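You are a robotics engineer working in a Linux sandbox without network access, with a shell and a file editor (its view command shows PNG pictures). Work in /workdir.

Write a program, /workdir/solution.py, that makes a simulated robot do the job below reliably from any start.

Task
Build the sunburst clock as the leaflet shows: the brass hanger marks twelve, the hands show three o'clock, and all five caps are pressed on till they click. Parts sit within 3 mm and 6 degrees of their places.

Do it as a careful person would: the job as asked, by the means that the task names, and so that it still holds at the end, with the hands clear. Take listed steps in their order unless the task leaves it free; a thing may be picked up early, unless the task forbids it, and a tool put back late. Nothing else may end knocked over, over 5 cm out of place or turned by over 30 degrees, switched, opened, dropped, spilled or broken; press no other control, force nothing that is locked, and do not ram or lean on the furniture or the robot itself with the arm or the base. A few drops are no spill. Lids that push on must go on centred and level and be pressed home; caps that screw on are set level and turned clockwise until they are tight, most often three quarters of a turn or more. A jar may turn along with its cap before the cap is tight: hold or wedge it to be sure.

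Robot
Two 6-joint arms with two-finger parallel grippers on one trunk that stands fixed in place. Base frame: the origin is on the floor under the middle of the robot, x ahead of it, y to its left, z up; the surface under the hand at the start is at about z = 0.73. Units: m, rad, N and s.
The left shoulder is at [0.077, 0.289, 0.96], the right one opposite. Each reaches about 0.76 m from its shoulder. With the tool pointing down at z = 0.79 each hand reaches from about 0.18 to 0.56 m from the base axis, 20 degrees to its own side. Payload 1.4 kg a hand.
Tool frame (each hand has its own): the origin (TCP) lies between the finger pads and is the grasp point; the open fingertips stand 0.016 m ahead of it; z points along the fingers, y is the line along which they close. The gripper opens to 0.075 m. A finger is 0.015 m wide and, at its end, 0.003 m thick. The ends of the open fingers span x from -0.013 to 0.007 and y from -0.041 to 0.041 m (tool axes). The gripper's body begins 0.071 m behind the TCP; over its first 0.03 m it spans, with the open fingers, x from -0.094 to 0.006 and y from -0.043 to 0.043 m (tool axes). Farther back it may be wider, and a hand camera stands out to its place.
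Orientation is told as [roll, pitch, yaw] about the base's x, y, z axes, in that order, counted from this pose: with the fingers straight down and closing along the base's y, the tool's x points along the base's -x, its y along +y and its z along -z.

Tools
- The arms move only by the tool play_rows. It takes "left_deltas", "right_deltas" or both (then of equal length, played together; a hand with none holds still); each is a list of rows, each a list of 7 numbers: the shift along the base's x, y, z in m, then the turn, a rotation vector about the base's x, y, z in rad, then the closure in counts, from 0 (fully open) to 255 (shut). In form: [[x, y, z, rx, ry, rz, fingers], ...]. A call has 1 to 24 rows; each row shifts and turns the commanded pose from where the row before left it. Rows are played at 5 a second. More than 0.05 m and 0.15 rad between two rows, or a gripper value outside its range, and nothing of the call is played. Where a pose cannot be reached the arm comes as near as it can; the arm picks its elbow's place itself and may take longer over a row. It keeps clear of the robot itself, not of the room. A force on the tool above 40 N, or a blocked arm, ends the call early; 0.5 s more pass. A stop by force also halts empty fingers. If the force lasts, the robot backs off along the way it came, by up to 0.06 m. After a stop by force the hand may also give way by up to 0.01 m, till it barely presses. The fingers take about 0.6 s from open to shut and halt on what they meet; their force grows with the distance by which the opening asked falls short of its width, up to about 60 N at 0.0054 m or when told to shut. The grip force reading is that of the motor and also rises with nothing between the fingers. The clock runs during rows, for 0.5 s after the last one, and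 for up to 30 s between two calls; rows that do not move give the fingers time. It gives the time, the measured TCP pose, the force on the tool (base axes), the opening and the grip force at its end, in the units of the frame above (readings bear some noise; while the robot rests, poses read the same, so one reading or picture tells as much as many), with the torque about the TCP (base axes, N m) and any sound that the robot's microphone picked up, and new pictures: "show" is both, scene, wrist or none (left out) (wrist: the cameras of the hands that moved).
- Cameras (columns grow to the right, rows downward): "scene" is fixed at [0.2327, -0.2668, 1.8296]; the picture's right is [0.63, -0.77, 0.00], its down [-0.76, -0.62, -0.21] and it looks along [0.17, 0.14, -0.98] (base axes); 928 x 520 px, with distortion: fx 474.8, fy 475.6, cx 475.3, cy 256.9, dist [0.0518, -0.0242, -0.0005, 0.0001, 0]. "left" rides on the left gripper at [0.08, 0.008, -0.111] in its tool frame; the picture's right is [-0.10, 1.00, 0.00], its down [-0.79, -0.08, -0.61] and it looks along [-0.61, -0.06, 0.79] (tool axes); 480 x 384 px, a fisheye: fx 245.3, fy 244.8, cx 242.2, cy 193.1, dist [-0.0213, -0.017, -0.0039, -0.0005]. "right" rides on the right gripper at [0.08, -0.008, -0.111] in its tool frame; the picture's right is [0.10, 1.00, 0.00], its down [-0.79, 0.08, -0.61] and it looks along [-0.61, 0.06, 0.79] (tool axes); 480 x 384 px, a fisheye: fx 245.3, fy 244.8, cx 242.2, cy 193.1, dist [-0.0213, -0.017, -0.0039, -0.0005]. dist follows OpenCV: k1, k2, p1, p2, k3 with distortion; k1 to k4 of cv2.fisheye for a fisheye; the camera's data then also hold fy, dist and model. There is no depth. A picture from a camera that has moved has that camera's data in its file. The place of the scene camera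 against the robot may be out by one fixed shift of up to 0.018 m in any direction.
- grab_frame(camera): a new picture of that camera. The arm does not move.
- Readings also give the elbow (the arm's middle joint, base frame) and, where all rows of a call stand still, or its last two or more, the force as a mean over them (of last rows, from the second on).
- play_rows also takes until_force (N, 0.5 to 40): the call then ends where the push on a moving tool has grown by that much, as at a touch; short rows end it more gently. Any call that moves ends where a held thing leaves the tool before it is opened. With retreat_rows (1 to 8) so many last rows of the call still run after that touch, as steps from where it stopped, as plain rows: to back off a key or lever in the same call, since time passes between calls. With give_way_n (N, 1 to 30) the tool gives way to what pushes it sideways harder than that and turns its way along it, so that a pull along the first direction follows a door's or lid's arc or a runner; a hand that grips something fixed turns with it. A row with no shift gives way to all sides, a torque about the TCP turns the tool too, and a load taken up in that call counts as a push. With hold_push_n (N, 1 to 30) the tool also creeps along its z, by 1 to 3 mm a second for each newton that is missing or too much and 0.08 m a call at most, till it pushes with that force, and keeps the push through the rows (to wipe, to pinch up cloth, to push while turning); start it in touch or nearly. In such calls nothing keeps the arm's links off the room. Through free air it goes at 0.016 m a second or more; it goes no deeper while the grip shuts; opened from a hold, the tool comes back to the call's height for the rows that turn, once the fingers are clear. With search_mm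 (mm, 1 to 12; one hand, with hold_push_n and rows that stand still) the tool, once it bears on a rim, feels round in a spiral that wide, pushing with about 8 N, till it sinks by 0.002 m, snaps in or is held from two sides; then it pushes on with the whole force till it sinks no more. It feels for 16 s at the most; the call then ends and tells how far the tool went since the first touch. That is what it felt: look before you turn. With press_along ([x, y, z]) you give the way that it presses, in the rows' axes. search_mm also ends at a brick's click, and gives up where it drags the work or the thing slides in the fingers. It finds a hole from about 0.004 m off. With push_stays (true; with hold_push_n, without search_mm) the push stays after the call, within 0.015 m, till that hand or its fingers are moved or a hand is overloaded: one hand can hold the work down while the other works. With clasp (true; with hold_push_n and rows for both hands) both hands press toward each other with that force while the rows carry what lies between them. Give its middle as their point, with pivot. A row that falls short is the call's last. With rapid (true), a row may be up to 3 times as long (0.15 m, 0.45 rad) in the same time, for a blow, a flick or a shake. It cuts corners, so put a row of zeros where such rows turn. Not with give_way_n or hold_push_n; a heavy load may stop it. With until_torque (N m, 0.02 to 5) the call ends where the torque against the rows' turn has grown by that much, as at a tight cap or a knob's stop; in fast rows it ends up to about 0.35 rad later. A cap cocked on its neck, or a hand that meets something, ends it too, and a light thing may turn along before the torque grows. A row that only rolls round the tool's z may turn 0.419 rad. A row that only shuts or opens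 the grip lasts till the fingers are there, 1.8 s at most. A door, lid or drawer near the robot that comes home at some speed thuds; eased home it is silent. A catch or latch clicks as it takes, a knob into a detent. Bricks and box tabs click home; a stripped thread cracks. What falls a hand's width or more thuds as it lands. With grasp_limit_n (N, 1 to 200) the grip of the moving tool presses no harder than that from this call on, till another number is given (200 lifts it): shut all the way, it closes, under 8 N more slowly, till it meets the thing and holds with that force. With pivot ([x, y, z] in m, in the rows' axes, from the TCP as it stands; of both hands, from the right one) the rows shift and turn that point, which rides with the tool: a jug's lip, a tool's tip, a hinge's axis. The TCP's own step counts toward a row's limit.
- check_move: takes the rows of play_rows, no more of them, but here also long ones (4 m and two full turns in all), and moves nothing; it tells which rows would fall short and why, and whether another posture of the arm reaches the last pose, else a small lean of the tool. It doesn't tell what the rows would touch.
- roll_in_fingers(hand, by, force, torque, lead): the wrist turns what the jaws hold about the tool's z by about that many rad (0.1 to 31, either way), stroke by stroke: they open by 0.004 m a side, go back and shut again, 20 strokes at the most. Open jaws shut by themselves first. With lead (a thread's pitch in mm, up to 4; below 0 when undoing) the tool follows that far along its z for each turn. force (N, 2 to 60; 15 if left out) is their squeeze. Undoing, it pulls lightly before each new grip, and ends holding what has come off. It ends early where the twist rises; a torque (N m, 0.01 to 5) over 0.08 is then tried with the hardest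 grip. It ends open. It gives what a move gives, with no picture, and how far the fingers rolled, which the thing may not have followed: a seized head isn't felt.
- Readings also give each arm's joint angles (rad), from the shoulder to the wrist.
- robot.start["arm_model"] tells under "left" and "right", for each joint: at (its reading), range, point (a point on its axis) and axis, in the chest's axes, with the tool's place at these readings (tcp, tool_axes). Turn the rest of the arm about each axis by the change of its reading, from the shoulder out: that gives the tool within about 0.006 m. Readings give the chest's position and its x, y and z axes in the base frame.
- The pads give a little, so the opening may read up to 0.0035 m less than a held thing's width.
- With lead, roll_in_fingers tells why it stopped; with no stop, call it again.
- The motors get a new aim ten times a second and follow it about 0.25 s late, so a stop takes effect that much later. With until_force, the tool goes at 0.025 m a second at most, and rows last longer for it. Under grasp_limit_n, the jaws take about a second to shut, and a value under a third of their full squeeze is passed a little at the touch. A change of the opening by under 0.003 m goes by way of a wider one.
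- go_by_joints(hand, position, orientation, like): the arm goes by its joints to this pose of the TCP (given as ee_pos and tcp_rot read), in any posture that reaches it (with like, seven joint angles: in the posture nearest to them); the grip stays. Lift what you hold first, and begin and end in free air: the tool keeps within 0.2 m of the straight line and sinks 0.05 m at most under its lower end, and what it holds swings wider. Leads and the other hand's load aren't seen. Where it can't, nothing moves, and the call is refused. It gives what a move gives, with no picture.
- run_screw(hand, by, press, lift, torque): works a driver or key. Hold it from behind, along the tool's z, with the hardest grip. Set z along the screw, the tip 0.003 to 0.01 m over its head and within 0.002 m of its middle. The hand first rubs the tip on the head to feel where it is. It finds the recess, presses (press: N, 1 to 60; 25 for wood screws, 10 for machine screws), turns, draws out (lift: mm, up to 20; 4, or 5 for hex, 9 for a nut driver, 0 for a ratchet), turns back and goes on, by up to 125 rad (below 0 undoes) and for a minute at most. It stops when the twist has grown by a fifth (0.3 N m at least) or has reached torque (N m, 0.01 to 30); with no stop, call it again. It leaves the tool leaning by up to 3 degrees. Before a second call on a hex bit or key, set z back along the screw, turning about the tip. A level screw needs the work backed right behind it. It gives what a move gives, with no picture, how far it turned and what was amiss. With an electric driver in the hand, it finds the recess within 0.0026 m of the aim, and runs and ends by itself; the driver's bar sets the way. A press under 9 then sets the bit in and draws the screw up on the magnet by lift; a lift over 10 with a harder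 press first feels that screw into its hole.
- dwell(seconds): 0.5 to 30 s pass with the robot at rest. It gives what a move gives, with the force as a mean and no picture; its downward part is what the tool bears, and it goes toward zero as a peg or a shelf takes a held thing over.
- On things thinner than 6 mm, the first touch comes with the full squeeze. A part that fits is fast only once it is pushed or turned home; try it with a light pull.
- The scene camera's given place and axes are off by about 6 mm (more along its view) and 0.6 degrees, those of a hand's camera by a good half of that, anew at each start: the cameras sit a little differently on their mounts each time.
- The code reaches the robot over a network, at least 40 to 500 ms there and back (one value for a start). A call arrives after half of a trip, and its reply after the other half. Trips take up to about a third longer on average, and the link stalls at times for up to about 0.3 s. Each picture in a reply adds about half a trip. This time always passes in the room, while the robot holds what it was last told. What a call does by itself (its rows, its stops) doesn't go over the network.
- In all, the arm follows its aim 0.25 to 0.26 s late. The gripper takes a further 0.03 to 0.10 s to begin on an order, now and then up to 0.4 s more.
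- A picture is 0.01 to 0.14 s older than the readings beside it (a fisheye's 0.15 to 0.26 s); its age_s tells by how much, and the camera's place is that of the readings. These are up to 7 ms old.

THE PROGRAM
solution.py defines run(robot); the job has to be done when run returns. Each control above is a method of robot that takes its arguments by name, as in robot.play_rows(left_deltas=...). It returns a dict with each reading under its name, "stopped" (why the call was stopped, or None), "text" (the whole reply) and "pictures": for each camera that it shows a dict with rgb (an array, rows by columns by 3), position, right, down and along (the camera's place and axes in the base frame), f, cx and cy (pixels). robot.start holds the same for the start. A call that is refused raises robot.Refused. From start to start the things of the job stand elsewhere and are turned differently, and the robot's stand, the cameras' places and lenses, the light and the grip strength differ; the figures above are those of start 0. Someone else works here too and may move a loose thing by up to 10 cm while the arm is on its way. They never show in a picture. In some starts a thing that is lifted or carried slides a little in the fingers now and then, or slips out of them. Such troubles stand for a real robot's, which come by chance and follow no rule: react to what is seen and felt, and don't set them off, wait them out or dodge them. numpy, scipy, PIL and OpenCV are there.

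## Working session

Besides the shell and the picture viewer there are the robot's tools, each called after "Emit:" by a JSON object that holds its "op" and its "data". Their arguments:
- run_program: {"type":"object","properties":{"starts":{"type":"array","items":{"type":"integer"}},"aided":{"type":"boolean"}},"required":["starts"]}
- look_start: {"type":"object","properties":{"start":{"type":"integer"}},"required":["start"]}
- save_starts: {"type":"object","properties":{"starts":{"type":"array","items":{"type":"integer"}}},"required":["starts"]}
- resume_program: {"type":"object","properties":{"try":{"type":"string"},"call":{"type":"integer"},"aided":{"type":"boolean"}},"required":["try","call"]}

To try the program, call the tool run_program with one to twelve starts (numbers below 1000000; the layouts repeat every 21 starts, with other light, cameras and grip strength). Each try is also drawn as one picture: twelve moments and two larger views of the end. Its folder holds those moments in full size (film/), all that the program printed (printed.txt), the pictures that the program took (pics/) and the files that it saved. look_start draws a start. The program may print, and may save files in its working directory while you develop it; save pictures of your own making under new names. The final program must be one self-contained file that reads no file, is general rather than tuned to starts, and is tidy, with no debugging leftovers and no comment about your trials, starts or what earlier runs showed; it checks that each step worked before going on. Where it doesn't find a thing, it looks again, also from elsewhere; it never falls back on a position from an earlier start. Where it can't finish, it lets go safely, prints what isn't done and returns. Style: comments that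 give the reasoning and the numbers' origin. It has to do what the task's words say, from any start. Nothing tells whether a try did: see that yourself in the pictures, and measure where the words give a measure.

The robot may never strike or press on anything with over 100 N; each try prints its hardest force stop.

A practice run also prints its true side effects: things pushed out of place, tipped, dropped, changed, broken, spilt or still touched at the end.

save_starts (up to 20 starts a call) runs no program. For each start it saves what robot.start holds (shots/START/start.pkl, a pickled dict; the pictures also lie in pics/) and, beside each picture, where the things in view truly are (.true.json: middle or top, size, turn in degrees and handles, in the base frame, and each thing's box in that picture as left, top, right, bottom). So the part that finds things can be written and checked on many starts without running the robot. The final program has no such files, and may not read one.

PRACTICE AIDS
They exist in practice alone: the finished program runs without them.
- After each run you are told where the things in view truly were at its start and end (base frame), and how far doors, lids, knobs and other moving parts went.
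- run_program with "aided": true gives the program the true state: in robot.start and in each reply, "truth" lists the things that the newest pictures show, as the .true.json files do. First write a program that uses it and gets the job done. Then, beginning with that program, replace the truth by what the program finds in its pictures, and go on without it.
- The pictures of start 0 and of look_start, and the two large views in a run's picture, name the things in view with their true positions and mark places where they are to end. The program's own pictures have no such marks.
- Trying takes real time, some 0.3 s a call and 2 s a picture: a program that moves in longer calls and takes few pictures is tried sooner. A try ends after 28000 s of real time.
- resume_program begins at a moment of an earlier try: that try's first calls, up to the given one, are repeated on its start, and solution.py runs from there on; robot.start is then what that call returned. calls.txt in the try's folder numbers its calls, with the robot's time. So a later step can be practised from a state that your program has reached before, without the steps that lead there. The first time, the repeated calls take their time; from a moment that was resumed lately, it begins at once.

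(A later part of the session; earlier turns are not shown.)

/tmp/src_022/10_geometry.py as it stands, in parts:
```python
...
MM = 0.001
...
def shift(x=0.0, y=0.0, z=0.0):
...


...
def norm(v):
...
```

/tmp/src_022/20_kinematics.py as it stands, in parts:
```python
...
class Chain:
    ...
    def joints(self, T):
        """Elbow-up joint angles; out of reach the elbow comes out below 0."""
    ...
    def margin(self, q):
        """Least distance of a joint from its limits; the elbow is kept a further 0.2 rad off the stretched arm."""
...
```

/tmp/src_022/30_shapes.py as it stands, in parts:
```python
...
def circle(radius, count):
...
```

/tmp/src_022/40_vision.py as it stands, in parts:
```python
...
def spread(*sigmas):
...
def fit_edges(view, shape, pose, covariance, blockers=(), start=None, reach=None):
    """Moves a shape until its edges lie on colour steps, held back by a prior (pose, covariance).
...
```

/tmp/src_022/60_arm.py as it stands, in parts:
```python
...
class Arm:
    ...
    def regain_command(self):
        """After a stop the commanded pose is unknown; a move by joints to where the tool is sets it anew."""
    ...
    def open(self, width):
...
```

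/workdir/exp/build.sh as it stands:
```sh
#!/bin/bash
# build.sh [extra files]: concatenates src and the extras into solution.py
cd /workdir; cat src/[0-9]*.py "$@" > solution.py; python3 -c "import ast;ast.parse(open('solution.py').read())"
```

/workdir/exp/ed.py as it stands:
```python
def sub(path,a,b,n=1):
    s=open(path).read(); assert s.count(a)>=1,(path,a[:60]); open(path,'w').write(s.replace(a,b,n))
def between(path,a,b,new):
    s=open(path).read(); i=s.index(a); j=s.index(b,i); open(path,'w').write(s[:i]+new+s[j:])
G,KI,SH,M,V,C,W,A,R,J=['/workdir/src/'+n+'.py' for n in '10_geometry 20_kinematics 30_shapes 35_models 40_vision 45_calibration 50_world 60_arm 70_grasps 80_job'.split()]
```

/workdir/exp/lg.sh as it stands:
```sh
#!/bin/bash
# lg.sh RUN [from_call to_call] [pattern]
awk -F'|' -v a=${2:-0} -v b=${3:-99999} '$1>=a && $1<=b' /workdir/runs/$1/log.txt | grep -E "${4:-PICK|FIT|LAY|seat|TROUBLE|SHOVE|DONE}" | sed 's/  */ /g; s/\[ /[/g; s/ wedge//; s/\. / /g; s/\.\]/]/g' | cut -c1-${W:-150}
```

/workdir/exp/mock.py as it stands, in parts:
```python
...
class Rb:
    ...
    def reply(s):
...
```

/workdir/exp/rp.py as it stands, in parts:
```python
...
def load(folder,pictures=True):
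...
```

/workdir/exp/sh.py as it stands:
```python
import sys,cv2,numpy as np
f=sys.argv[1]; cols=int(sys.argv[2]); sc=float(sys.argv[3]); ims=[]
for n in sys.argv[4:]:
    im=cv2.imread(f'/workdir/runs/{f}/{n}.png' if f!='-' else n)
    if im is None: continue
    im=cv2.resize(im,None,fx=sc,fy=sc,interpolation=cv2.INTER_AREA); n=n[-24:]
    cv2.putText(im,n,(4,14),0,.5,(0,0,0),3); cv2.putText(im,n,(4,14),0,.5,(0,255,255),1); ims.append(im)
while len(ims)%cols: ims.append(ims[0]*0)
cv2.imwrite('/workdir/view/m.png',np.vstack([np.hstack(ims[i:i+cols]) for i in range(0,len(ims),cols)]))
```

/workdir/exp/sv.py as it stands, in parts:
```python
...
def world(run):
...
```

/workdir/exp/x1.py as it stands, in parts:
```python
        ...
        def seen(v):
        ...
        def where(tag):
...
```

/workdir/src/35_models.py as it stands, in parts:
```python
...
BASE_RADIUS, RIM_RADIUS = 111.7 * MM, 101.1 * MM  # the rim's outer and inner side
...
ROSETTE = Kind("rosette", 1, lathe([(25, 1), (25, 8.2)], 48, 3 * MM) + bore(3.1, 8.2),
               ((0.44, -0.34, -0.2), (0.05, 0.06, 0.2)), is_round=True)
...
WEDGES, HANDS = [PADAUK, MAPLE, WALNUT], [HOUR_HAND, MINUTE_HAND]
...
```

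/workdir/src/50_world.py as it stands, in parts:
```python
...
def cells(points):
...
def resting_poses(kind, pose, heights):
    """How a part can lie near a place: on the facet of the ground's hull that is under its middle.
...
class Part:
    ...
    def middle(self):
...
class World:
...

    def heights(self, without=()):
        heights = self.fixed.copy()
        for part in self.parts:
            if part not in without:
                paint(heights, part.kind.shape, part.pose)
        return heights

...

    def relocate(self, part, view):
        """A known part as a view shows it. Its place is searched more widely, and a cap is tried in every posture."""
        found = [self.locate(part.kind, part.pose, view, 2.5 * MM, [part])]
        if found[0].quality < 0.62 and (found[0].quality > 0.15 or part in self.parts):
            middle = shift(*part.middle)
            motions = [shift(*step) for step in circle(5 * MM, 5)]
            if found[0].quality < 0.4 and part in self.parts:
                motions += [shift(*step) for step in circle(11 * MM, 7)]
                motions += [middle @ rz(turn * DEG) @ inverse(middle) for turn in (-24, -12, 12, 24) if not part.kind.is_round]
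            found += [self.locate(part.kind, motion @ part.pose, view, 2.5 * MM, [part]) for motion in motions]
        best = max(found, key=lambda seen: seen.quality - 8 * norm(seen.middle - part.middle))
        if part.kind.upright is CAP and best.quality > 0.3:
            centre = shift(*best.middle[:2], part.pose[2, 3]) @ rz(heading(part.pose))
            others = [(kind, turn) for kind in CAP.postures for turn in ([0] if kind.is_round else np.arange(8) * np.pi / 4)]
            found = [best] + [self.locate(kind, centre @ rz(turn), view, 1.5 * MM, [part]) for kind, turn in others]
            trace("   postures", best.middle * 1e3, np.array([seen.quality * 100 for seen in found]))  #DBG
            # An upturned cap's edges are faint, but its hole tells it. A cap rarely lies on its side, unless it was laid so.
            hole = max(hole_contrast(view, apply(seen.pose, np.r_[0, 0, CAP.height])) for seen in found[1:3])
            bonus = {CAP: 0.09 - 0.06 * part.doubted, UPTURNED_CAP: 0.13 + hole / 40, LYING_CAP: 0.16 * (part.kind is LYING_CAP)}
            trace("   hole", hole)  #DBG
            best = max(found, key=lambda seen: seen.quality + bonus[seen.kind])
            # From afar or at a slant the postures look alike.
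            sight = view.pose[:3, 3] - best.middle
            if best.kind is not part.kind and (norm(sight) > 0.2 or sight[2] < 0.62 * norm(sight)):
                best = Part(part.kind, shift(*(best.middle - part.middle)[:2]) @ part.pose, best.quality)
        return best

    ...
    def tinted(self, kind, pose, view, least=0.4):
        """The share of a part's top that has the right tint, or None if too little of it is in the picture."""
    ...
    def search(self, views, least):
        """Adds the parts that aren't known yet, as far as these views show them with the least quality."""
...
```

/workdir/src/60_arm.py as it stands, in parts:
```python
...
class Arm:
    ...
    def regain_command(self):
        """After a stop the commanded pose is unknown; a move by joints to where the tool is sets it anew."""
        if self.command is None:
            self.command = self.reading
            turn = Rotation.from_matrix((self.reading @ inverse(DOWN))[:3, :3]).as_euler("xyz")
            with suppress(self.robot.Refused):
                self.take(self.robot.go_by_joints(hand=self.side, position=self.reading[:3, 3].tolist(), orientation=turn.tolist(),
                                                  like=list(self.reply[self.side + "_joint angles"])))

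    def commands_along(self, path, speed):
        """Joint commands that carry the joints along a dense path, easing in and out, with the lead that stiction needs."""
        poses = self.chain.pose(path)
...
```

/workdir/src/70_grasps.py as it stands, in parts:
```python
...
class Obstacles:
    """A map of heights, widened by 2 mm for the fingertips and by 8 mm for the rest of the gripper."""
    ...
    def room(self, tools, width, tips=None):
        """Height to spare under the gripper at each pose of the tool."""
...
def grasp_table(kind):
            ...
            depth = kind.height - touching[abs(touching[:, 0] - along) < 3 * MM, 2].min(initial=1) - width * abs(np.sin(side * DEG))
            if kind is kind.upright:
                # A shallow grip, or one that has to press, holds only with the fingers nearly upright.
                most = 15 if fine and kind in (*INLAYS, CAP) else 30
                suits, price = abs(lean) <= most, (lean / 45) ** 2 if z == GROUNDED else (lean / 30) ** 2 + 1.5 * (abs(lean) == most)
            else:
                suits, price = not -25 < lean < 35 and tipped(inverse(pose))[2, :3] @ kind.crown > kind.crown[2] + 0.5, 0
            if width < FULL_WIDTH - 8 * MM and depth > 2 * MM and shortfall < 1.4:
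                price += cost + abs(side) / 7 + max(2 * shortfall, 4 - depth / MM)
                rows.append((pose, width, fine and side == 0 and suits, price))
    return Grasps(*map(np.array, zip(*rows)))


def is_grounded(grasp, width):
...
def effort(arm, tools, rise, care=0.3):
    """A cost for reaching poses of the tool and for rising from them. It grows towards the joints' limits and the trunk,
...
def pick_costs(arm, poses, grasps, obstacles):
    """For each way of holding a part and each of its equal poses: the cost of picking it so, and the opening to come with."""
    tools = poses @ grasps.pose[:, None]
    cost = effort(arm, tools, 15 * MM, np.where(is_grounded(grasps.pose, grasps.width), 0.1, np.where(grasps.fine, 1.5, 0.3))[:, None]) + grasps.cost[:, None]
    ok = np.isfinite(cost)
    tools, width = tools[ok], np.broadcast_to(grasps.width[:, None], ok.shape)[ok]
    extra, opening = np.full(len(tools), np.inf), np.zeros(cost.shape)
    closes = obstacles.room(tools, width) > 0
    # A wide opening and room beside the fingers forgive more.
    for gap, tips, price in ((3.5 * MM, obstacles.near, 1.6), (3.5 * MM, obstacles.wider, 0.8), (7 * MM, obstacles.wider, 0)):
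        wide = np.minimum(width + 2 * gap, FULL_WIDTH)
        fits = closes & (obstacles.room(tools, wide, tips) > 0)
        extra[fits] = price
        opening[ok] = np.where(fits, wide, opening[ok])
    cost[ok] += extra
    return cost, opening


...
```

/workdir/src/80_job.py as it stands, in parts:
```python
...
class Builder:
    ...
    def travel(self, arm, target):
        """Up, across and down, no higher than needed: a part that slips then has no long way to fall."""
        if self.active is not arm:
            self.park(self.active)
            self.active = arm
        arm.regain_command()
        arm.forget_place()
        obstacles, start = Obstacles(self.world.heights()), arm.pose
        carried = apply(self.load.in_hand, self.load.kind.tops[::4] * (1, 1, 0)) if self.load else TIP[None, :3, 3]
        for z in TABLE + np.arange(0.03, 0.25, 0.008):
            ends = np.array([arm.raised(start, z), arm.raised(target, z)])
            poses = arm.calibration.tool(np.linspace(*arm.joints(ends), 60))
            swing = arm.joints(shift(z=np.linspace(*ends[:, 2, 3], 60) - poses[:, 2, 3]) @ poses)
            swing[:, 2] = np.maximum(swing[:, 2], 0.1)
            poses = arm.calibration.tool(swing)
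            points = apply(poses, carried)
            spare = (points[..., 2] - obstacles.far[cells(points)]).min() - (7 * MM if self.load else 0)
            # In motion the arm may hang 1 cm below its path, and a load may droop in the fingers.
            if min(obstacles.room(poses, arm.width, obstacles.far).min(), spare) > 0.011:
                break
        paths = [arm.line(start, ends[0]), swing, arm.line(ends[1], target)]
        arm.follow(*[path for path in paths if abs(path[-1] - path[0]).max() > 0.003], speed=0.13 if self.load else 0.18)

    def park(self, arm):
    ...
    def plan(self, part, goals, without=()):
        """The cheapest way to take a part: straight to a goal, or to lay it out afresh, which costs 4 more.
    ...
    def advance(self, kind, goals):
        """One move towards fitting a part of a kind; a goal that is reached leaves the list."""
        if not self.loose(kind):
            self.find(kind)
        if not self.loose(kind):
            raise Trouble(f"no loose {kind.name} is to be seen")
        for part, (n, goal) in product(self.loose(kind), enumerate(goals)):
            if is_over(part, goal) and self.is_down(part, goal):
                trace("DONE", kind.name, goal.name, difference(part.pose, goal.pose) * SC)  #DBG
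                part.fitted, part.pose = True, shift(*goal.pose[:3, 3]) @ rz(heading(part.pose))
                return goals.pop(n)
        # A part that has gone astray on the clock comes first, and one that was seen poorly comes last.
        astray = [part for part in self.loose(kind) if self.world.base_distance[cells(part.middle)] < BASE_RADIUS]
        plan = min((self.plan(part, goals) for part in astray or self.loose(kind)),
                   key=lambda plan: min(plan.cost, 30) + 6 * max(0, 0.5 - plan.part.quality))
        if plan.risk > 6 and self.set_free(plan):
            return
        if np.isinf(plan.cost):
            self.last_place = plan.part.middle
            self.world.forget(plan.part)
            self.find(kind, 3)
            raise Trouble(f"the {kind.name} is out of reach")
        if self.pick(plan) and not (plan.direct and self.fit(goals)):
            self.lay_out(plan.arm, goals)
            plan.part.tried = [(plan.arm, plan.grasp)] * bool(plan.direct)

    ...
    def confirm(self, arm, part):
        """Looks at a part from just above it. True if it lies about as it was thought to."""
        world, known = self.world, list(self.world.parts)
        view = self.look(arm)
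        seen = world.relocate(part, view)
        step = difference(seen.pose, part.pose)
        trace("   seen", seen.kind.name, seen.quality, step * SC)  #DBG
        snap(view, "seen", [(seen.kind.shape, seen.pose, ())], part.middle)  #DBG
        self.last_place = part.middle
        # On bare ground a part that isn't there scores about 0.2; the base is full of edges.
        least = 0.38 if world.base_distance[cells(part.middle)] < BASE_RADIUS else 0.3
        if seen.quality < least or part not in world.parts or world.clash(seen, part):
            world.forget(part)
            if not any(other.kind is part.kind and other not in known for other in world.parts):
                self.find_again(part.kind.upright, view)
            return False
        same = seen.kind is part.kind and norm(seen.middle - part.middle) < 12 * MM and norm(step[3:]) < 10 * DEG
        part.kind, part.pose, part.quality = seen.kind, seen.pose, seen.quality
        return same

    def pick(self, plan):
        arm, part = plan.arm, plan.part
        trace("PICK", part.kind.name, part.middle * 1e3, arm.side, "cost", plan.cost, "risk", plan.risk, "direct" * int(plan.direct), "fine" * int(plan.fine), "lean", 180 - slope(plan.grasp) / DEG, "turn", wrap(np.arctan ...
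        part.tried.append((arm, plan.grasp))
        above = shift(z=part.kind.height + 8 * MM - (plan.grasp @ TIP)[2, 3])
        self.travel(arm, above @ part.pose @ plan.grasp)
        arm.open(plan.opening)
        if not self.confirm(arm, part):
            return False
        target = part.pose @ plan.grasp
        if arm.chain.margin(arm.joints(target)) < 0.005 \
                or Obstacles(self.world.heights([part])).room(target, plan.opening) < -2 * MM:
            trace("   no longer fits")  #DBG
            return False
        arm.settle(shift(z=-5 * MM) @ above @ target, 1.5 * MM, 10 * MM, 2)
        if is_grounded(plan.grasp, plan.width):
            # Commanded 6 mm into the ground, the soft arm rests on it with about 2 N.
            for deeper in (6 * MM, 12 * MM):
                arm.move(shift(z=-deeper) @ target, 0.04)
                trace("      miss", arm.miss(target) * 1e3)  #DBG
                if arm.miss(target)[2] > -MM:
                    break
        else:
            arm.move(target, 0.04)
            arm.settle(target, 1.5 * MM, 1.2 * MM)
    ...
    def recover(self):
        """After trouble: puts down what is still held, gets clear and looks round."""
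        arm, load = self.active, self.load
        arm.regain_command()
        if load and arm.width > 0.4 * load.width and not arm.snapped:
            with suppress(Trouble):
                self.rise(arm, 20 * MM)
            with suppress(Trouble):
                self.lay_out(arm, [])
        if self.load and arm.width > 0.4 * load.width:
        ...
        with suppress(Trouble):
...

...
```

```bash
cd /workdir/exp; cat > e36.py <<'EOF'
from ed import *
sub(W,'''        best = max(found, key=lambda seen: seen.quality - 8 * norm(seen.middle - part.middle))
''','''        best = max(found, key=lambda seen: seen.quality - 8 * norm(seen.middle - part.middle))
        if best.quality < 0.55 and part.kind in WEDGES + [ROSETTE] and (part in self.parts or self.on_base(part)):
            best = max(best, self.locate_askew(part, view), key=lambda seen: seen.quality)
''')
sub(W,'''    def relocate(self, part, view):''','''    def locate_askew(self, part, view):
        """A part that has fallen onto pins or other parts may lie at any tilt. So free a fit always scores a little higher."""
        kind, blockers, fits = part.kind, self.blockers(part.middle, [part]), []
        starts = [part.pose] + resting_poses(kind, part.pose, self.ground)[:1] + resting_poses(kind, part.pose, self.heights([part]))[:2]
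        for pose in [shift(*step) @ start for start in starts for step in np.vstack([(0, 0), circle(8 * MM, 5)])]:
            for sigma in (4 * MM, 2 * MM):
                fit = fit_edges(view, kind.shape, pose, spread([sigma] * 3, [sigma / kind.radius] * 3), blockers)
                pose = fit.pose
            fits.append(fit)
        fit = max(fits, key=lambda fit: fit.support)
        return Part(kind, fit.pose, (fit.support - 0.09) * min((self.tinted(kind, fit.pose, view) or 0) / 0.5, 1))

    def relocate(self, part, view):''')
sub(W,'''    def heights(self, without=()):''','''    def on_base(self, part):
        return self.base_distance[cells(part.middle)] < BASE_RADIUS

    def heights(self, without=()):''')
sub(J,'if self.world.base_distance[cells(part.middle)] < BASE_RADIUS]','if self.world.on_base(part)]')
sub(J,'least = 0.38 if world.base_distance[cells(part.middle)] < BASE_RADIUS else 0.3','least = 0.38 if world.on_base(part) else 0.3')
sub(R,'''    cost = effort(arm, tools, 15 * MM, np.where(is_grounded(grasps.pose, grasps.width), 0.1, np.where(grasps.fine, 1.5, 0.3))[:, None]) + grasps.cost[:, None]
    ok = np.isfinite(cost)
    tools, width = tools[ok],''','''    grounded = is_grounded(grasps.pose, grasps.width)[:, None]
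    cost = effort(arm, tools, 15 * MM, np.where(grounded, 0.1, np.where(grasps.fine[:, None], 1.5, 0.3))) + grasps.cost[:, None]
    ok = np.isfinite(cost)
    tools[..., 2, 3] += 2 * MM * grounded  # the ground is no obstacle to these, even if the part seems a little lower than it is
    tools, width = tools[ok],''')
sub(J,'''        target = part.pose @ plan.grasp
        if arm.chain.margin(arm.joints(target)) < 0.005 \\
                or Obstacles(self.world.heights([part])).room(target, plan.opening) < -2 * MM:''','''        target, grounded = part.pose @ plan.grasp, is_grounded(plan.grasp, plan.width)
        if arm.chain.margin(arm.joints(target)) < 0.005 \\
                or Obstacles(self.world.heights([part])).room(target, plan.opening) < -(4 if grounded else 2) * MM:''')
sub(J,'        if is_grounded(plan.grasp, plan.width):\n','        if grounded:\n')
EOF
python3 e36.py; ./build.sh exp/dbg.py; python3 pk.py 020,021,022 'map|wal|pad' | awk '$3>=34' ; for s in 5 20 14; do ./lg.sh 022_start$s 0 9999 'PICK|miss|get down' | grep -B7 "get down" | grep -v '^--' | cut -c1-140 | awk '/PICK/{p=$0; m=""} /miss/{m=m" "$3" "$4" "$5} /get down/{print p; print "     ",m}' | head -16; done
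```

```text
180|358 PICK padauk [494.2 -609.7 742.7] right cost 4.75 risk 0.75 lean 28.0 turn 0.0 z 1.5 w 43.0 57.0
       [-0.2 -3.2 -2 [-0.7 -0.6 -3 [1.2 -1.7 7.4]
839|1713 PICK walnut [432.7 79.5 745.5] left cost 4.86 risk 0.16 lean 0.0 turn 0.0 z 1.5 w 46.0 60.0
       [-11.3 -0.5 1.2] [-13.2 2.3 0.4] [-15.7 4.2 -0 [-19 6.5 -14.5] [-19.8 5.3 -13.7]
851|1742 PICK walnut [431.3 79.5 745.7] left cost 4.73 risk 0.73 lean 26.0 turn 0.0 z 1.5 w 49.0 63.0
       [-7.3 -1.3 6.5] [-8.9 -1.2 9.8] [-8.3 -0.9 9.9] [-15.7 4.6 0.7]
864|1770 PICK walnut [437.7 74.6 745.9] left cost 4.91 risk 0.91 lean 26.0 turn 0.0 z 1.5 w 49.0 63.0
       [-9 -1.1 5.6] [-10 1.8 3.8] [-7.5 1.1 9.9] [-15.9 4.6 -1.6] [-17.7 6.6 -1.1]
874|1789 PICK walnut [437.8 74.1 746.5] left cost 4.98 risk 0.98 lean 22.0 turn 0.0 z 1.5 w 43.0 57.0
       [-1.9 -5.3 6.1] [-8.8 -0.5 2.7] [-14.1 2 -0.7] [-19.4 4.8 -12.7] [-19.5 5.1 -12.2]
885|1815 PICK walnut [442.3 71.4 746.3] left cost 5.45 risk 1.45 lean 40.0 turn 0.0 z 1.5 w 43.0 57.0
       [-5.3 -4.6 2.9] [-8 -1.4 9.4] [-6.4 -2.3 8.3] [-8.7 0.8 0.8]
895|1838 PICK walnut [445 69.4 746.4] left cost 5.62 risk 1.62 lean 15.0 turn -10.0 z 1.5 w 48.1 62.1
       [-4.7 -5.3 2.5] [-8 -0.8 9.4] [-8.3 -0.5 9.4] [-14.8 4.5 -0.5]
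895|1838 PICK walnut [445 69.4 746.4] left cost 5.62 risk 1.62 lean 15.0 turn -10.0 z 1.5 w 48.1 62.1
       [-4.7 -5.3 2.5] [-8 -0.8 9.4] [-8.3 -0.5 9.4] [-14.8 4.5 -0.5] [-10.1 -0.4 6.5] [-7.9 -0.7 9.8] [-7.2 0.5 7 [-10.1 2.8 -0.2] [-8.5 2.2 6.4] [-5.1 1.3 6.6] [-9 5.1 -0.5]
814|1366 PICK walnut [470.6 71.3 746.2] left cost 4.87 risk 0.17 lean 0.0 turn 0.0 z 1.5 w 46.0 60.0
       [-12 -5.3 6.6] [-15.8 -1.9 -0.5] [-10.5 -3.8 10.9] [-20.6 0.8 0.1]
828|1396 PICK walnut [492.1 92.9 746.3] left cost 4.2 risk 0.2 lean 7.0 turn 0.0 z 1.5 w 46.0 60.0
       [-11.5 -3.4 2.8] [-8.3 -5.2 11.4] [-7.6 -2.1 12.3] [-16 1.7 -0.3]
828|1396 PICK walnut [492.1 92.9 746.3] left cost 4.2 risk 0.2 lean 7.0 turn 0.0 z 1.5 w 46.0 60.0
       [-11.5 -3.4 2.8] [-8.3 -5.2 11.4] [-7.6 -2.1 12.3] [-16 1.7 -0.3] [-10.1 -3.8 11.9] [-9.3 -3.4 12.1] [-10.5 0.8 6.8] [-10.1 2.3 7 [-9.9 2.8 7 [-10.3 -0.4 7 [-11.2 1.7 6.9]
436|721 PICK walnut [333.9 105 744.9] right cost 4.93 risk 0.93 lean 7.0 turn 10.0 z 1.5 w 49.05 63.05
       [0.1 1.9 -0.6] [-0.3 -0.5 0.5] [2.5 3.6 7.8]Traceback (most recent call last):
  File "/workdir/exp/pk.py", line 8, in <module>
    k=m[1].replace(' wedge','')
      ~^^^
TypeError: 'NoneType' object is not subscriptable
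```

```bash
cd /workdir/exp; cat > l5.py <<'EOF'
import rp,sys,numpy as np
for run in sys.argv[1:]:
    L=rp.load('/workdir/runs/'+run,False); last=None
    for i,(n,k,r) in enumerate(L):
        if not isinstance(r,dict) or 'left_ee_pos' not in r: continue
        p=np.array(r['left_ee_pos'])*1e3; own='left_deltas' in k or k.get('hand')=='left'
        if last is not None and not own and (np.abs(p-last).max()>0.35 or r.get('stopped')): print(run,i,n,np.round(p-last,1),(r.get('stopped') or '')[:60])
        last=p
EOF
python3 l5.py 022_start20 | head -40; sed -i 's/        k=m\[1\]/        if not m: continue\n        k=m[1]/' pk.py;  python3 pk.py 020,021,022 'map|wal|pad' | awk '$3>=34'
```

```text
022_start20 453 play_rows [ 0.2  0.2 -0.1] stopped in row 2 (right hand): the held thing left the tool;
022_start20 516 play_rows [ 0.   0.1 -0.1] stopped in row 1 (right hand): the held thing left the tool;
022_start20 567 play_rows [0. 0. 0.] stopped in row 1 (right hand): the held thing left the tool;
022_start20 595 play_rows [0. 0. 0.] stopped in row 1 (right hand): the held thing left the tool;
022_start20 630 play_rows [-0.4 -0.1  0. ] 
022_start20 633 play_rows [-0.4  0.  -0.1] 
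022_start20 635 play_rows [ 0.1 -0.1 -0.1] stopped in row 1 (right hand): the held thing left the tool;
022_start20 636 go_by_joints [ 0.1  0.  -0.1] stopped (right hand): the held thing left the tool; the comm
022_start20 671 play_rows [ 0.3  0.  -0.1] stopped in row 1 (right hand): the held thing left the tool;
022_start20 711 play_rows [-0.4 -0.1  0. ] 
022_start20 718 play_rows [ 0.3 -0.1 -0.2] stopped in row 1 (right hand): the held thing left the tool;
022_start20 749 play_rows [0.  0.1 0. ] stopped in row 5 (right hand): the held thing left the tool;
022_start20 761 play_rows [0.1 0.  0.1] stopped in row 2 (right hand): the held thing left the tool;
022_start20 797 play_rows [ 0.4 -0.2 -0.2] stopped in row 5 (right hand): the held thing left the tool;
022_start20 810 play_rows [ 0.1 -0.1  0. ] stopped in row 1 (right hand): the held thing left the tool;
m/w 1.48 46 20 50 {'slip': 1} 15
m/w 1.5 34 0 43 {'ok': 2} 
m/w 1.5 34 10 45 {'ok': 1} 
m/w 1.5 40 0 43 {'ok': 4, 'down': 1} 5
m/w 1.5 40 0 49 {'ok': 1} 
m/w 1.5 40 10 49 {'late': 1} 4
m/w 1.5 45 0 49 {'ok': 1} 
m/w 1.5 45 10 45 {'ok': 2} 
m/w 1.5 45 10 49 {'ok': 1} 
m/w 1.5 45 20 50 {'ok': 2} 
m/w 6.0 45 0 46 {'slip': 1} 5
m/w 6.0 45 10 48 {'ok': 1} 
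padauk 1.48 46 10 39 {'slip': 1} 7
padauk 1.48 46 20 38 {'down': 1} 15
padauk 1.5 40 0 43 {'ok': 1} 
padauk 1.5 40 10 45 {'ok': 1} 
padauk 1.5 45 0 43 {'ok': 1} 
padauk 1.5 45 10 34 {'slip': 1} 0
padauk 1.5 45 10 45 {'ok': 1} 
padauk 1.5 45 20 50 {'ok': 1} 
padauk 5.0 34 0 43 {'ok': 1} 
padauk 5.0 40 0 43 {'ok': 1} 
padauk 6.0 40 10 33 {'miss': 1} 4
padauk 6.0 45 10 31 {'down': 1} 0
padauk 6.0 45 10 44 {'ok': 1} 
padauk 6.0 45 20 49 {'ok': 1} 
```

```bash
cd /workdir/exp; cat > sv2.py <<'EOF'
import sys,re,glob
for f in sorted(sum([glob.glob(f'/workdir/runs/{r}_start*/log.txt') for r in sys.argv[1].split(',')],[])):
    L=open(f).read().split('\n'); st=f.split('runs/')[1].split('/')[0].replace('start','')
    idx=[i for i,l in enumerate(L) if re.search(' (PICK|SHOVE) ',l)]+[len(L)]
    for a,b in zip(idx,idx[1:]):
        m=re.search(r'(PICK|SHOVE) (.*?) \[(.*?)\] (\w+) (.*)',L[a]); p=[float(x) for x in m[3].split()]
        if p[0]<600 or 'hand' in m[2]: continue
        seg=L[a+1:b]; risk=re.search(r'risk (\S+)',m[5])[1]
        if m[1]=='SHOVE':
            s=[re.sub(r'\s+',' ',l.split('seen')[1].replace(' wedge','')) for l in seg if ' seen ' in l]
            out=re.sub(r'\s+',' ',m[5].split('gain')[1].split(' ',2)[2])+' => '+(s[1][:30] if len(s)>1 else 'no push')+(' TR' if any('TROUBLE' in l for l in seg) else '')
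        else:
            if float(risk)<2: continue
            res=[l for l in seg if re.search('TROUBLE|LAY|FIT',l)]
            if not res: continue
            out=re.sub(r'\s+',' ',m[5].split('lean')[1])+' => '+res[0].split(' ',1)[1].replace('TROUBLE the ','')[:22]
        print(st,L[a].split('|')[0],m[1][0],m[2][:6],'%d,%d'%(p[0],p[1]),m[4][0],risk,out)
EOF
python3 sv2.py 020,022 | cut -c1-130
```

```text
020_10 46 S padauk 685,25 r inf [-30.3 45.9 0. ] 11.0 lean 55.0 2.44 =>  padauk 0.86 [10.7 -4.9 0.6 0.Traceback (most recent call last):
  File "/workdir/exp/sv2.py", line 8, in <module>
    seg=L[a+1:b]; risk=re.search(r'risk (\S+)',m[5])[1]
                       ~~~~~~~~~~~~~~~~~~~~~~~~~~~~~^^^
TypeError: 'NoneType' object is not subscriptable
```

```bash
cd /workdir/exp; sed -i "s/risk=re.search(r'risk (\\\\S+)',m\[5\])\[1\]/risk=(re.search(r'risk (\\\\S+)',m[5]) or [0,'0'])[1]/" sv2.py; python3 sv2.py 022 | cut -c1-125 | grep -v '^022_0 '
```

```text
022_11 167 S padauk 662,-214 r inf [ 8. -3.1 -29.1] 11.0 lean 30.0 1.01 =>  padauk 0.74 [-2.2 -2.5 -0.2 -
022_11 177 P padauk 672,-221 r 4.03  45.0 turn 10.0 z 6.0 w 44.19 58.19 => LAY padauk wedge [ 400
022_11 405 S maple  661,171 l inf [14.1 6. 53.4] 11.0 lean 45.0 1.59 =>  maple 0.85 [-1.8 2.4 0.1 0.5 
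022_14 753 S rosett 665,-115 r 8.69 [-15.3 -37. 0. ] 11.0 lean 35.0 1.15 =>  rosette 0.55 [ 6. 8.8 -0.2 0.
022_14 764 S rosett 656,-139 r inf [ -7.7 -18.5 0. ] 11.0 lean 30.0 1.01 =>  rosette 0.67 [ 2.7 5.5 0.1 0.
022_14 775 S rosett 652,-154 r 7.21 [ -0. -30. 0.] 11.0 lean 30.0 0.8 =>  rosette 0.66 [ 2.8 10.4 1.2 -
022_15 108 S padauk 690,147 l inf [ -8. 8. -38.8] 11.0 lean 40.0 1.37 => no push
022_15 114 P padauk 701,132 l 4.42  45.86 turn -20.0 z 1.48 w 38.04 52.04 => fingers didn't get dow
022_15 124 S padauk 699,134 l 6.68 [-23.8 25.7 0. ] 11.0 lean 50.0 2.13 =>  padauk 0.26 [10.8 -9.1 0.1 0.
022_15 137 S padauk 686,163 l inf [-10.3 4.6 -38.8] 11.0 lean 40.0 1.45 =>  padauk 0.11 [-3.3 5. 1.7 -3.4
022_15 150 S padauk 649,165 l inf [14.8 3.9 53.4] 11.0 lean 35.0 1.09 =>  padauk 0.78 [-0.3 2.8 0.3 -0.
022_15 636 P walnut 646,29 l 2.67  45.0 turn 20.0 z 1.5 w 49.7 63.7 => LAY walnut wedge [480.
022_2 138 P padauk 706,165 l 5.32  45.0 turn -20.0 z 6.0 w 49.06 63.06 => LAY padauk wedge [400.
022_2 296 S maple  663,-452 r inf [ 8. -5.9 -34. ] 11.0 lean 30.0 0.89 =>  maple 0.8 [-0.5 -3.1 1.6 -0.6
022_2 307 P maple  675,-465 r 2.29  45.0 turn 20.0 z 1.5 w 49.83 63.83 => LAY maple wedge [ 460.
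022_2 788 P rosett 657,-243 r 2.03  28.0 turn 0.0 z 3.2 w 49.0 63.0 => FIT rosette on the arb
022_4 135 P padauk 681,-481 r 4.77  40.0 turn -10.0 z 6.0 w 33.06 47.06 => fingers missed the pad
022_4 151 S padauk 713,-512 r inf [-54. 59. 0.] 11.0 lean 55.0 4.74 =>  padauk 0.65 [ 5.2 -3.4 -0.1 0
022_4 563 S walnut 664,-22 r inf [13.7 6.7 53.4] 11.0 lean 50.0 1.93 =>  walnut 0.64 [-1. 2.9 1.1 -0.1
022_4 579 S walnut 683,-7 r inf [-10.4 33.4 0. ] 11.0 lean 50.0 1.89 =>  walnut 0.39 [ 4.3 -12.8 3.7 0
022_4 598 P walnut 691,10 l 5.99  45.0 turn -10.0 z 6.0 w 48.36 62.36 => LAY walnut wedge [400.
022_4 940 S rosett 648,-140 r inf [ 0. -50. 0.] 11.0 lean 30.0 0.9 =>  rosette 0.49 [-0.1 4.3 0.1 1.
022_4 952 P rosett 649,-187 r 2.3  28.0 turn -15.0 z 1.5 w 49.0 63.0 => LAY rosette [ 440. -42
022_5 412 S maple  687,-549 r inf [-38.8 22.7 0. ] 6.0 lean 55.0 2.67 =>  maple 0.64 [ 4.6 0.4 0.3 0.1 
022_5 425 S maple  652,-526 r inf [17.8 9.6 72.8] 6.0 lean 50.0 2.33 =>  maple 0.61 [-6.3 4.6 -1.2 -0.
022_5 435 P maple  675,-506 r 3.85  45.0 turn 0.0 z 6.0 w 46.0 60.0 => right arm stopped: sto
022_5 450 P maple  673,-506 r 2.24  45.0 turn -10.0 z 1.5 w 45.4 59.4 => LAY maple wedge [ 440.
022_7 370 S maple  664,79 l inf [ 9.1 -12.3 -53.4] 11.0 lean 45.0 1.62 => no push
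022_7 375 S maple  660,81 l inf [-127.7 24.5 0. ] 11.0 lean 40.0 1.36 =>  maple 0.75 [ 15. -9.4 5.4 -2.
```

```bash
cd /workdir/exp; cat > e37.py <<'EOF'
from ed import *
sub(R,'''                price += cost + abs(side) / 7 + max(2 * shortfall, 4 - depth / MM)
''','''                price += cost + abs(side) / 7 + max(2 * shortfall, 4 - depth / MM)
                # Fingers that lean far lose a wedge unless they take it level and near its middle.
                price += 4 * (kind in WEDGES and lean > 30 and (x < -10 or side != 0))
''')
sub(J,'''            self.park(self.active)
            self.active = arm
''','''            self.park(self.active)
            self.active, arm.command = arm, None  # a stop of one arm also resets the other's command
''')
sub(J,'''        arm, load = self.active, self.load
        arm.regain_command()
''','''        arm, load = self.active, self.load
        arm.command = None
        arm.regain_command()
''')
sub(A,'''                                                  like=list(self.reply[self.side + "_joint angles"])))
''','''                                                  like=list(self.reply[self.side + "_joint angles"])))
                if self.reply["stopped"]:
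                    self.command = self.reading
''')
EOF
python3 e37.py; ./build.sh exp/dbg.py; grep -h "TROUBLE" ../runs/022_start*/log.txt | sed 's/^[0-9|]* //; s/row [0-9]*//; s/[0-9.]* N/N/' | cut -c1-110 | sort | uniq -c | sort -rn; grep -n "force" ../runs/022_start*/log.txt | grep TROUBLE | cut -c1-200; ./lg.sh 022_start11 405 640 'PICK|FIT|LAY|seat|TROUBLE|SHOVE|DONE|drop|slot|seen|gripped' | cut -c1-130
```

```text
     41 TROUBLE the right arm stopped: stopped in  (right hand): the held thing left the tool; the commanded pose is n
     11 TROUBLE the fingers didn't get down beside the walnut wedge
      9 TROUBLE the fingers missed the walnut wedge
      9 TROUBLE the fingers missed the maple wedge
      9 TROUBLE the fingers didn't get down beside the maple wedge
      7 TROUBLE the left arm stopped: stopped in  (left hand): the held thing left the tool; the commanded pose is now
      3 TROUBLE the right arm stopped: out of reach
      3 TROUBLE the fingers didn't get down beside the padauk wedge
      2 TROUBLE there is no room to put down the maple wedge
      2 TROUBLE the right arm stopped: stopped in  (right hand): the force on the tool passed its limit at N (the read
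      2 TROUBLE the left arm stopped: out of reach
      2 TROUBLE the fingers didn't get down beside the upturned cap
      1 TROUBLE the fingers missed the padauk wedge
../runs/022_start11/log.txt:1418:1129|2049 TROUBLE the right arm stopped: stopped in row 5 (right hand): the force on the tool passed its limit at 40 N (the readings are from after the stop); the comm
../runs/022_start2/log.txt:638:531|887 TROUBLE the right arm stopped: stopped in row 4 (right hand): the force on the tool passed its limit at 40 N (the readings are from after the stop); the commande
405|719 SHOVE maple [661.8 171.1 736.9] left risk inf gain 10.78 [14.1 6 53.4] 11.0 lean 45.0 1.59
410|734 seen maple 0.89 [-0.2 0.3 0 0.2 0.3 0.2]
415|743 seen maple 0.85 [-1.8 2.4 0.1 0.5 -0.4 -6.2]
415|743 PICK maple [683.2 183.1 737 ] left cost 5.85 risk 1.85 lean 45.0 turn -10.0 z 1.5 w 48.62 62.62
418|750 seen maple 0.58 [0.7 -1.8 -0.9 -0.1 -0 -0.1]
423|759 gripped 49.0 [0.5 0.1 0 ]
425|761 LAY maple [380 60 739] cost 3.25 onward 1.82 spare 32.47
431|772 PICK maple [378.6 59.4 745.5] right cost 2.48 risk 0.97 direct fine lean 7.0 turn 0.0 z 8.0 w 43.0 57.0
436|785 seen maple 0.71 [-2.6 -1.3 -1.7 3.3 1.1 2 ]
439|790 gripped 42.4 [0.5 1.1 2 ]
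441|791 FIT maple at 1 1.1
449|809 slot [-25.7 -16.4 -7.4 0.1 -0 -0.1] 3.72
472|838 drop 0.0 width 39.0 [1 -1.2 -0.2]
480|853 TROUBLE the right arm stopped: out of reach
482|855 LAY maple [400 -460 739] cost 1.44 onward 0.3 spare 45.98
495|878 PICK maple [403 -381.1 745.9] right cost 1.36 risk 0.56 direct fine lean 7.0 turn 0.0 z 8.0 w 43.0 57.0
499|887 seen maple 0.73 [-1 1.2 -1.8 3.4 1.9 -0.1]
504|896 gripped 41.3 [-0.4 0.3 -0.2]
506|898 FIT maple at 10 0.91
509|905 slot [0.3 0.8 0.1 0.1 0 -0 ] 9.6
526|932 drop 0.0 width 0.0 [-0.2 0.5 -1.1]
530|937 seat 0.88 [-0.3 -0 -0.3 0.5 0.5 -0.1]
530|937 DONE maple at 10 [-0.3 -0 -0.3 0.5 0.5 -0.1]
530|937 SHOVE maple [304.1 7.3 740.1] right risk inf gain 15.13 [-67.9 -110.9 0 ] 6.0 lean 0.0 0.32
534|954 seen maple 0.38 [0.6 -0.6 0.3 -4.6 4.5 1.7]
539|964 seen maple 0.45 [-6.3 -2.3 -4.5 -0.6 9.3 0.1]
539|964 PICK maple [232.5 -105.9 736.4] right cost 1.71 risk 0.92 direct fine lean 7.0 turn 0.0 z 8.0 w 43.0 57.0
542|967 seen maple 0.05 [-0.4 1.5 0.2 -0.6 3.1 0 ]
550|988 PICK maple [475.9 -120 780.1] right cost 2.19 risk 0.68 direct fine lean 7.0 turn 0.0 z 8.0 w 43.0 57.0
553|998 seen maple 0.91 [19.7 -6.6 -12.7 0.2 -1.8 0 ]
560|1016 PICK maple [307.7 -159.4 742.5] right cost 2.86 risk 2.08 direct fine lean 7.0 turn 0.0 z 8.0 w 43.0 50.0
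563|1023 seen maple 0.42 [-0.1 -6.2 -0.1 0.9 1 -0.4]
568|1034 gripped 0.0 [-0 0.3 -0.2]
568|1034 TROUBLE the fingers missed the maple
571|1037 PICK maple [307.6 -165.8 742.1] right cost 4.26 risk 3.82 direct fine lean 15.0 turn 0.0 z 8.0 w 40.0 47.0
574|1040 seen maple 0.33 [0 3.1 -1.4 -9.7 7.2 -1.3]
574|1040 PICK maple [308.3 -161.4 742.4] right cost 6.25 risk 2.25 lean 10.0 turn 0.0 z 1.41 w 46.0 60.0
578|1052 seen maple 0.31 [-5.3 6.5 -2 8.3 3.1 -0.1]
583|1064 gripped 0.0 [3.9 0.9 0.2]
583|1064 TROUBLE the fingers missed the maple
586|1067 PICK maple [303.4 -156 738.5] right cost 4.4 risk 3.59 direct fine lean 7.0 turn 0.0 z 8.0 w 43.0 50.0
590|1078 seen maple 0.25 [5.2 1.9 3.3 1.1 -4.1 0.6]
590|1078 PICK maple [396.6 -163.6 778.4] right cost 4.36 risk 0.36 fine lean 0.0 turn 0.0 z 8.0 w 43.0 57.0
594|1088 seen maple 0.82 [8.1 13.4 -10.7 2.7 -5.4 -4.3]
594|1088 PICK maple [285 -443.6 734.8] right cost 1.15 risk 0.37 direct fine lean 7.0 turn 0.0 z 8.0 w 43.0 57.0
596|1094 seen maple 0.58 [-0.1 1.9 1 -2.9 -2.3 0.5]
601|1102 gripped 41.4 [-0.7 -0.1 -0.2]
603|1104 FIT maple at 1 0.84
609|1117 slot [-1 -0.2 -0.6 -0.1 0 -0.1] 8.77
626|1143 drop 0.0 width 0.0 [-0.2 -0.9 -0.7]
630|1147 seat 0.73 [0.6 0.7 -0.4 2.7 -3 0.3]
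630|1147 DONE maple at 1 [0.6 0.7 -0.4 2.7 -3 0.3]
630|1147 PICK walnut [473.5 -363.3 745.8] right cost 0.7 risk 0.37 direct fine lean 7.0 turn 0.0 z 8.0 w 43.0 57.0
633|1152 seen walnut 0.87 [3.1 0.5 -0.4 0 -0.1 -0 ]
638|1160 gripped 40.8 [-0.8 0.1 -1.3]
640|1162 FIT walnut at 5 0.41
```

```bash
cd /workdir/exp; ./lg.sh 022_start11 439 496 '.' | grep -v "cage\|match" | cut -c1-140; ./lg.sh 022_start11 531 592 'found|gone' | cut -c1-100
```

```text
439|790 gripped 42.4 [0.5 1.1 2 ]
441|791 look 0.73 42 [-1.1 -0.2 -0.7 -0.1 0.2 -0 ]
441|791 load 0.74 0.74 84 [-0.5 -0.5 0 2.4 -1.4 0.1]
441|791 FIT maple at 1 1.1
444|798 look 0.63 265 [0.2 -0.6 -0.6 -0.1 -0.1 -0.1]
444|798 load 0.56 0.7 78 [-4.2 0.3 4.5 -0.5 -17.1 -1 ]
444|798 miss [0.2 -1.1 5.4]
445|801 miss [29.3 2.9 10.8]
446|803 miss [31.3 2.5 10.8]
447|805 miss [29.8 2.1 6.7]
448|807 miss [30.6 1.6 7.7]
449|809 miss [30.4 1.6 7.4]
449|809 slot [-25.7 -16.4 -7.4 0.1 -0 -0.1] 3.72
451|811 look 0.61 302 [0.4 -0.8 -1.3 0 0 -0.2]
451|811 load 0.37 0.86 52 [0.3 -0.2 -4.6 -1 -2 -0.6]
451|811 miss [16.7 5.2 2.3]
452|813 miss [21.9 3.2 2.2]
453|815 miss [25 2.7 1.4]
454|817 miss [25.2 2.2 2.2]
455|818 miss [25.2 2.2 2.6]
456|818 look 0.59 327 [0.5 -0.1 -1.2 0 -0 -0.1]
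456|818 load 0.74 0.74 53 [0.4 -0.2 0.1 0.1 1.1 0.3]
456|818 miss [25.2 1.5 2.4]
457|820 miss [25.1 1.3 3 ]
458|821 miss [24.7 1.1 2.8]
459|822 miss [24.6 1 2.9]
460|824 miss [24.8 1.1 3 ]
461|824 look 0.62 324 [0.6 -0.4 -1.1 0 -0 -0.1]
461|824 load 0.75 0.75 52 [0.4 -0.2 0.1 0.3 1.6 0.4]
461|824 miss [24.7 1.3 3 ]
462|826 miss [23.8 1 3.3]
463|827 miss [23.9 1.3 3.4]
464|829 miss [24.3 1.3 3.7]
465|830 miss [23.9 1.2 3.3]
466|830 look 0.6 322 [-0.1 -0 -0.9 0 0.1 -0 ]
466|830 load 0.75 0.75 53 [0.5 -0.1 0.1 0.4 2.3 0.3]
466|830 hover [-21.2 -12.9 -3.4 -0.4 1.7 0.1]
470|836 miss [0.9 -1.2 0.7]
472|838 drop 0.0 width 39.0 [1 -1.2 -0.2]
473|838 look 0.59 317 [0.3 -0.1 -1.1 0 0.1 -0 ]
473|838 load 0.1 0.71 86 [21.1 0.3 7 0.4 11.2 -1.1]
473|838 perched [-21.8 -12 2.8 0.1 6.4 0.8]
473|838 miss [22.7 1.1 1.8]
474|841 miss [20.3 -1.1 3.1]
475|843 miss [17 -1 -1.8]
476|845 miss [14.9 -0.7 -5 ]
477|847 miss [16.9 -0.2 -1.9]
478|847 look 0.64 314 [-1.6 1.1 -0 0.1 0.3 0.1]
478|847 load 0.36 0.59 37 [-1.6 -0.4 -7.1 -1 -27.5 2.1]
478|847 miss [20.9 -2.6 -4.1]
479|851 miss [84.8 -6.6 -3.8]
480|853 TROUBLE the right arm stopped: out of reach
482|855 LAY maple [400 -460 739] cost 1.44 onward 0.3 spare 45.98
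485|862 look 0.63 122 [-1.3 -0.7 -1.2 -0.1 0.2 -0.4]
485|862 load 0.03 0.03 44 [-0.2 0 -0.1 -0 0.1 0.1]
492|870 look 0.71 102 [-0.9 0.2 -1.3 -0 0.1 -0.2]
492|870 found maple [278.1 -384.6 736.1] 0.46 False
492|870 found maple [689.2 -366.8 735.1] 0.39 False
492|870 found maple [278.6 -446.5 736.1] 0.26 False
492|870 found maple [699.1 -343.8 736.2] 0.26 False
492|870 found maple [396.8 -422.1 745.4] 0.1 False
495|878 look 0.62 565 [1 -0.7 -0.3 -0.1 -0.3 -0.1]
495|878 found maple [403 -381.1 745.9] 0.76 False
495|878 found maple [309.3 -290.5 741.2] 0.43 False
495|878 found maple [263.6 -508.3 735.9] 0.41 False
495|878 found maple [610.1 -136.3 745.6] 0.33 False
495|878 found maple [613.8 -422.6 747.3] 0.26 False
495|878 PICK maple [403 -381.1 745.9] right cost 1.36 risk 0.56 direct fine lean 7.0 turn 0.0 z 8.0 w 43.0 57.0
542|967 gone maple [232.5 -105.9 736.4]
542|967 found maple [304.5 -41.2 736.6] 0.45 False
542|967 found maple [281.4 -102.9 736.8] 0.14 False
542|967 found maple [295.5 -66 736.6] 0.11 False
542|967 found maple [257.9 -122.5 736.5] 0.11 False
542|967 found maple [274.3 -176.6 740.3] 0.09 False
542|967 found maple [304.5 -41.2 736.6] 0.45 False
542|967 found maple [281.4 -102.9 736.8] 0.14 False
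542|967 found maple [295.5 -66 736.6] 0.11 False
542|967 found maple [257.9 -122.5 736.5] 0.11 False
542|967 found maple [274.3 -176.6 740.3] 0.09 False
544|971 found maple [305.4 0.6 736.3] 0.44 False
544|971 found maple [646.4 -261.3 743.1] 0.29 False
544|971 found maple [307 -231 737] 0.28 False
544|971 found maple [297.9 -27 736.3] 0.15 True
544|971 found maple [272.2 136.1 736.2] 0.11 False
548|983 found maple [273.3 -319.8 735.6] 0.49 False
548|983 found maple [669.8 -21.5 736.6] 0.4 False
548|983 found maple [733.9 -174.4 736.5] 0.34 False
548|983 found maple [648.7 1.4 741.9] 0.23 False
548|983 found maple [661.1 -264.3 735.8] 0.21 False
550|988 found maple [475.9 -120 780.1] 0.65 False
550|988 found maple [265 -401.5 738.2] 0.65 False
550|988 found maple [304.9 -36 736.3] 0.48 False
550|988 found maple [303.1 -413.5 736.1] 0.45 False
550|988 found maple [279.5 -435 740.4] 0.31 False
553|998 found maple [742.4 -91.5 736.2] 0.38 False
553|998 found maple [713.2 -74.8 735.5] 0.28 False
553|998 found maple [290.8 83.6 742.8] 0.23 False
553|998 found maple [671.4 -254.2 740.4] 0.18 False
553|998 found maple [504.7 -92.1 779.8] 0.05 False
555|1004 found maple [473.6 231.1 743.8] 0.51 False
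555|1004 found maple [753 6.7 735.5] 0.47 False
555|1004 found maple [491.3 249.8 739.9] 0.39 False
555|1004 found maple [512.6 263.5 736.5] 0.19 True
555|1004 found maple [533.2 249.2 739.6] 0.19 True
558|1012 found maple [748.4 -84.2 737.1] 0.39 False
558|1012 found maple [756.5 30.4 737.1] 0.3 False
558|1012 found maple [318.2 -225.6 743.5] 0.2 False
558|1012 found maple [285.7 15.1 739.9] 0.12 True
558|1012 found maple [472 214.9 747.7] 0.0 False
560|1016 found maple [307.7 -159.4 742.5] 0.62 False
560|1016 found maple [306.5 1.7 741.7] 0.48 False
560|1016 found maple [310.5 213.6 746.2] 0.37 False
560|1016 found maple [279.7 203.6 740 ] 0.2 False
560|1016 found maple [285.5 -131.1 737 ] 0.2 True
590|1078 found maple [396.6 -163.6 778.4] 0.62 False
590|1078 found maple [293.9 -66.6 736.6] 0.13 False
590|1078 found maple [269.3 -103.7 737.7] 0.09 False
590|1078 found maple [296.9 -139.9 741.9] 0.08 False
590|1078 found maple [311.7 -214.8 751.5] 0.06 False
```

```bash
cd /workdir/exp; python3 - <<'EOF'
import rp,numpy as np
np.set_printoptions(precision=3,suppress=True,linewidth=200)
L=rp.load('/workdir/runs/022_start11',False)
for i in (444,445,446,447,450,452,453):
    n,k,r=L[i]; d=np.array(k.get('right_deltas',[[0]*7]))
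    print(i,n,len(d),d[:,:6].sum(0),np.array(r.get('right_ee_pos',0)),np.array(r.get('right_joint angles',0)),np.array(r.get('right_ft_force',0)),r['text'][:150].replace('\n',' | ') if i in(445,446) else '')
EOF
python3 sh.py - 4 0.5 $(ls ../runs/022_start11/s/* | awk -F/ '{n=substr($NF,1,4)+0; if (n==444||n==451||n==534||n==539||n==563||n==574||n==578||n==596) print}')
```

```text
444 grab_frame 1 [0 0 0 0 0 0] 0 0 0 
445 play_rows 11 [-0.028 -0.006  0.006  0.106  0.265 -0.02 ] [ 0.509 -0.238  0.796] [0.051 1.326 0.    0.487 1.508 1.492 0.644] [-0.3  0.6 -0.2] clock: 801.9 | left_ee_pos: [0.2961, 0.4475, 0.9353] | left_tcp_rot: [0.009, 0.071, 0.607] | left_ft_force: [-1.0, -0.4, -0.7] | left_torque: [-0.05, -0.03, -
446 play_rows 5 [-0.001  0.006 -0.     0.     0.     0.015] [ 0.507 -0.235  0.796] [0.056 1.316 0.    0.508 1.499 1.489 0.642] [7.1 0.  0.9] clock: 803.6 | left_ee_pos: [0.2962, 0.4475, 0.9353] | left_tcp_rot: [0.009, 0.072, 0.609] | left_ft_force: [0.4, -1.2, -1.4] | left_torque: [-0.03, -0.03, -0
447 play_rows 5 [ 0.001 -0.002 -0.005 -0.013 -0.001  0.002] [ 0.508 -0.235  0.795] [0.058 1.337 0.    0.471 1.517 1.489 0.642] [6.1 0.9 1.1] 
450 play_rows 7 [ 0.002  0.013  0.002  0.009  0.001 -0.013] [ 0.509 -0.228  0.794] [0.068 1.353 0.    0.443 1.531 1.485 0.661] [ 2.  -1.5  0.6] 
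452 play_rows 5 [-0.009 -0.001 -0.005 -0.007  0.038 -0.004] [ 0.504 -0.226  0.794] [0.072 1.33  0.    0.489 1.518 1.485 0.668] [ 9.3 -1.1  1.9] 
453 play_rows 5 [-0.    -0.     0.     0.003 -0.001  0.015] [ 0.501 -0.226  0.795] [0.073 1.339 0.    0.476 1.539 1.485 0.667] [-5.6 -2.   0.6] 
```

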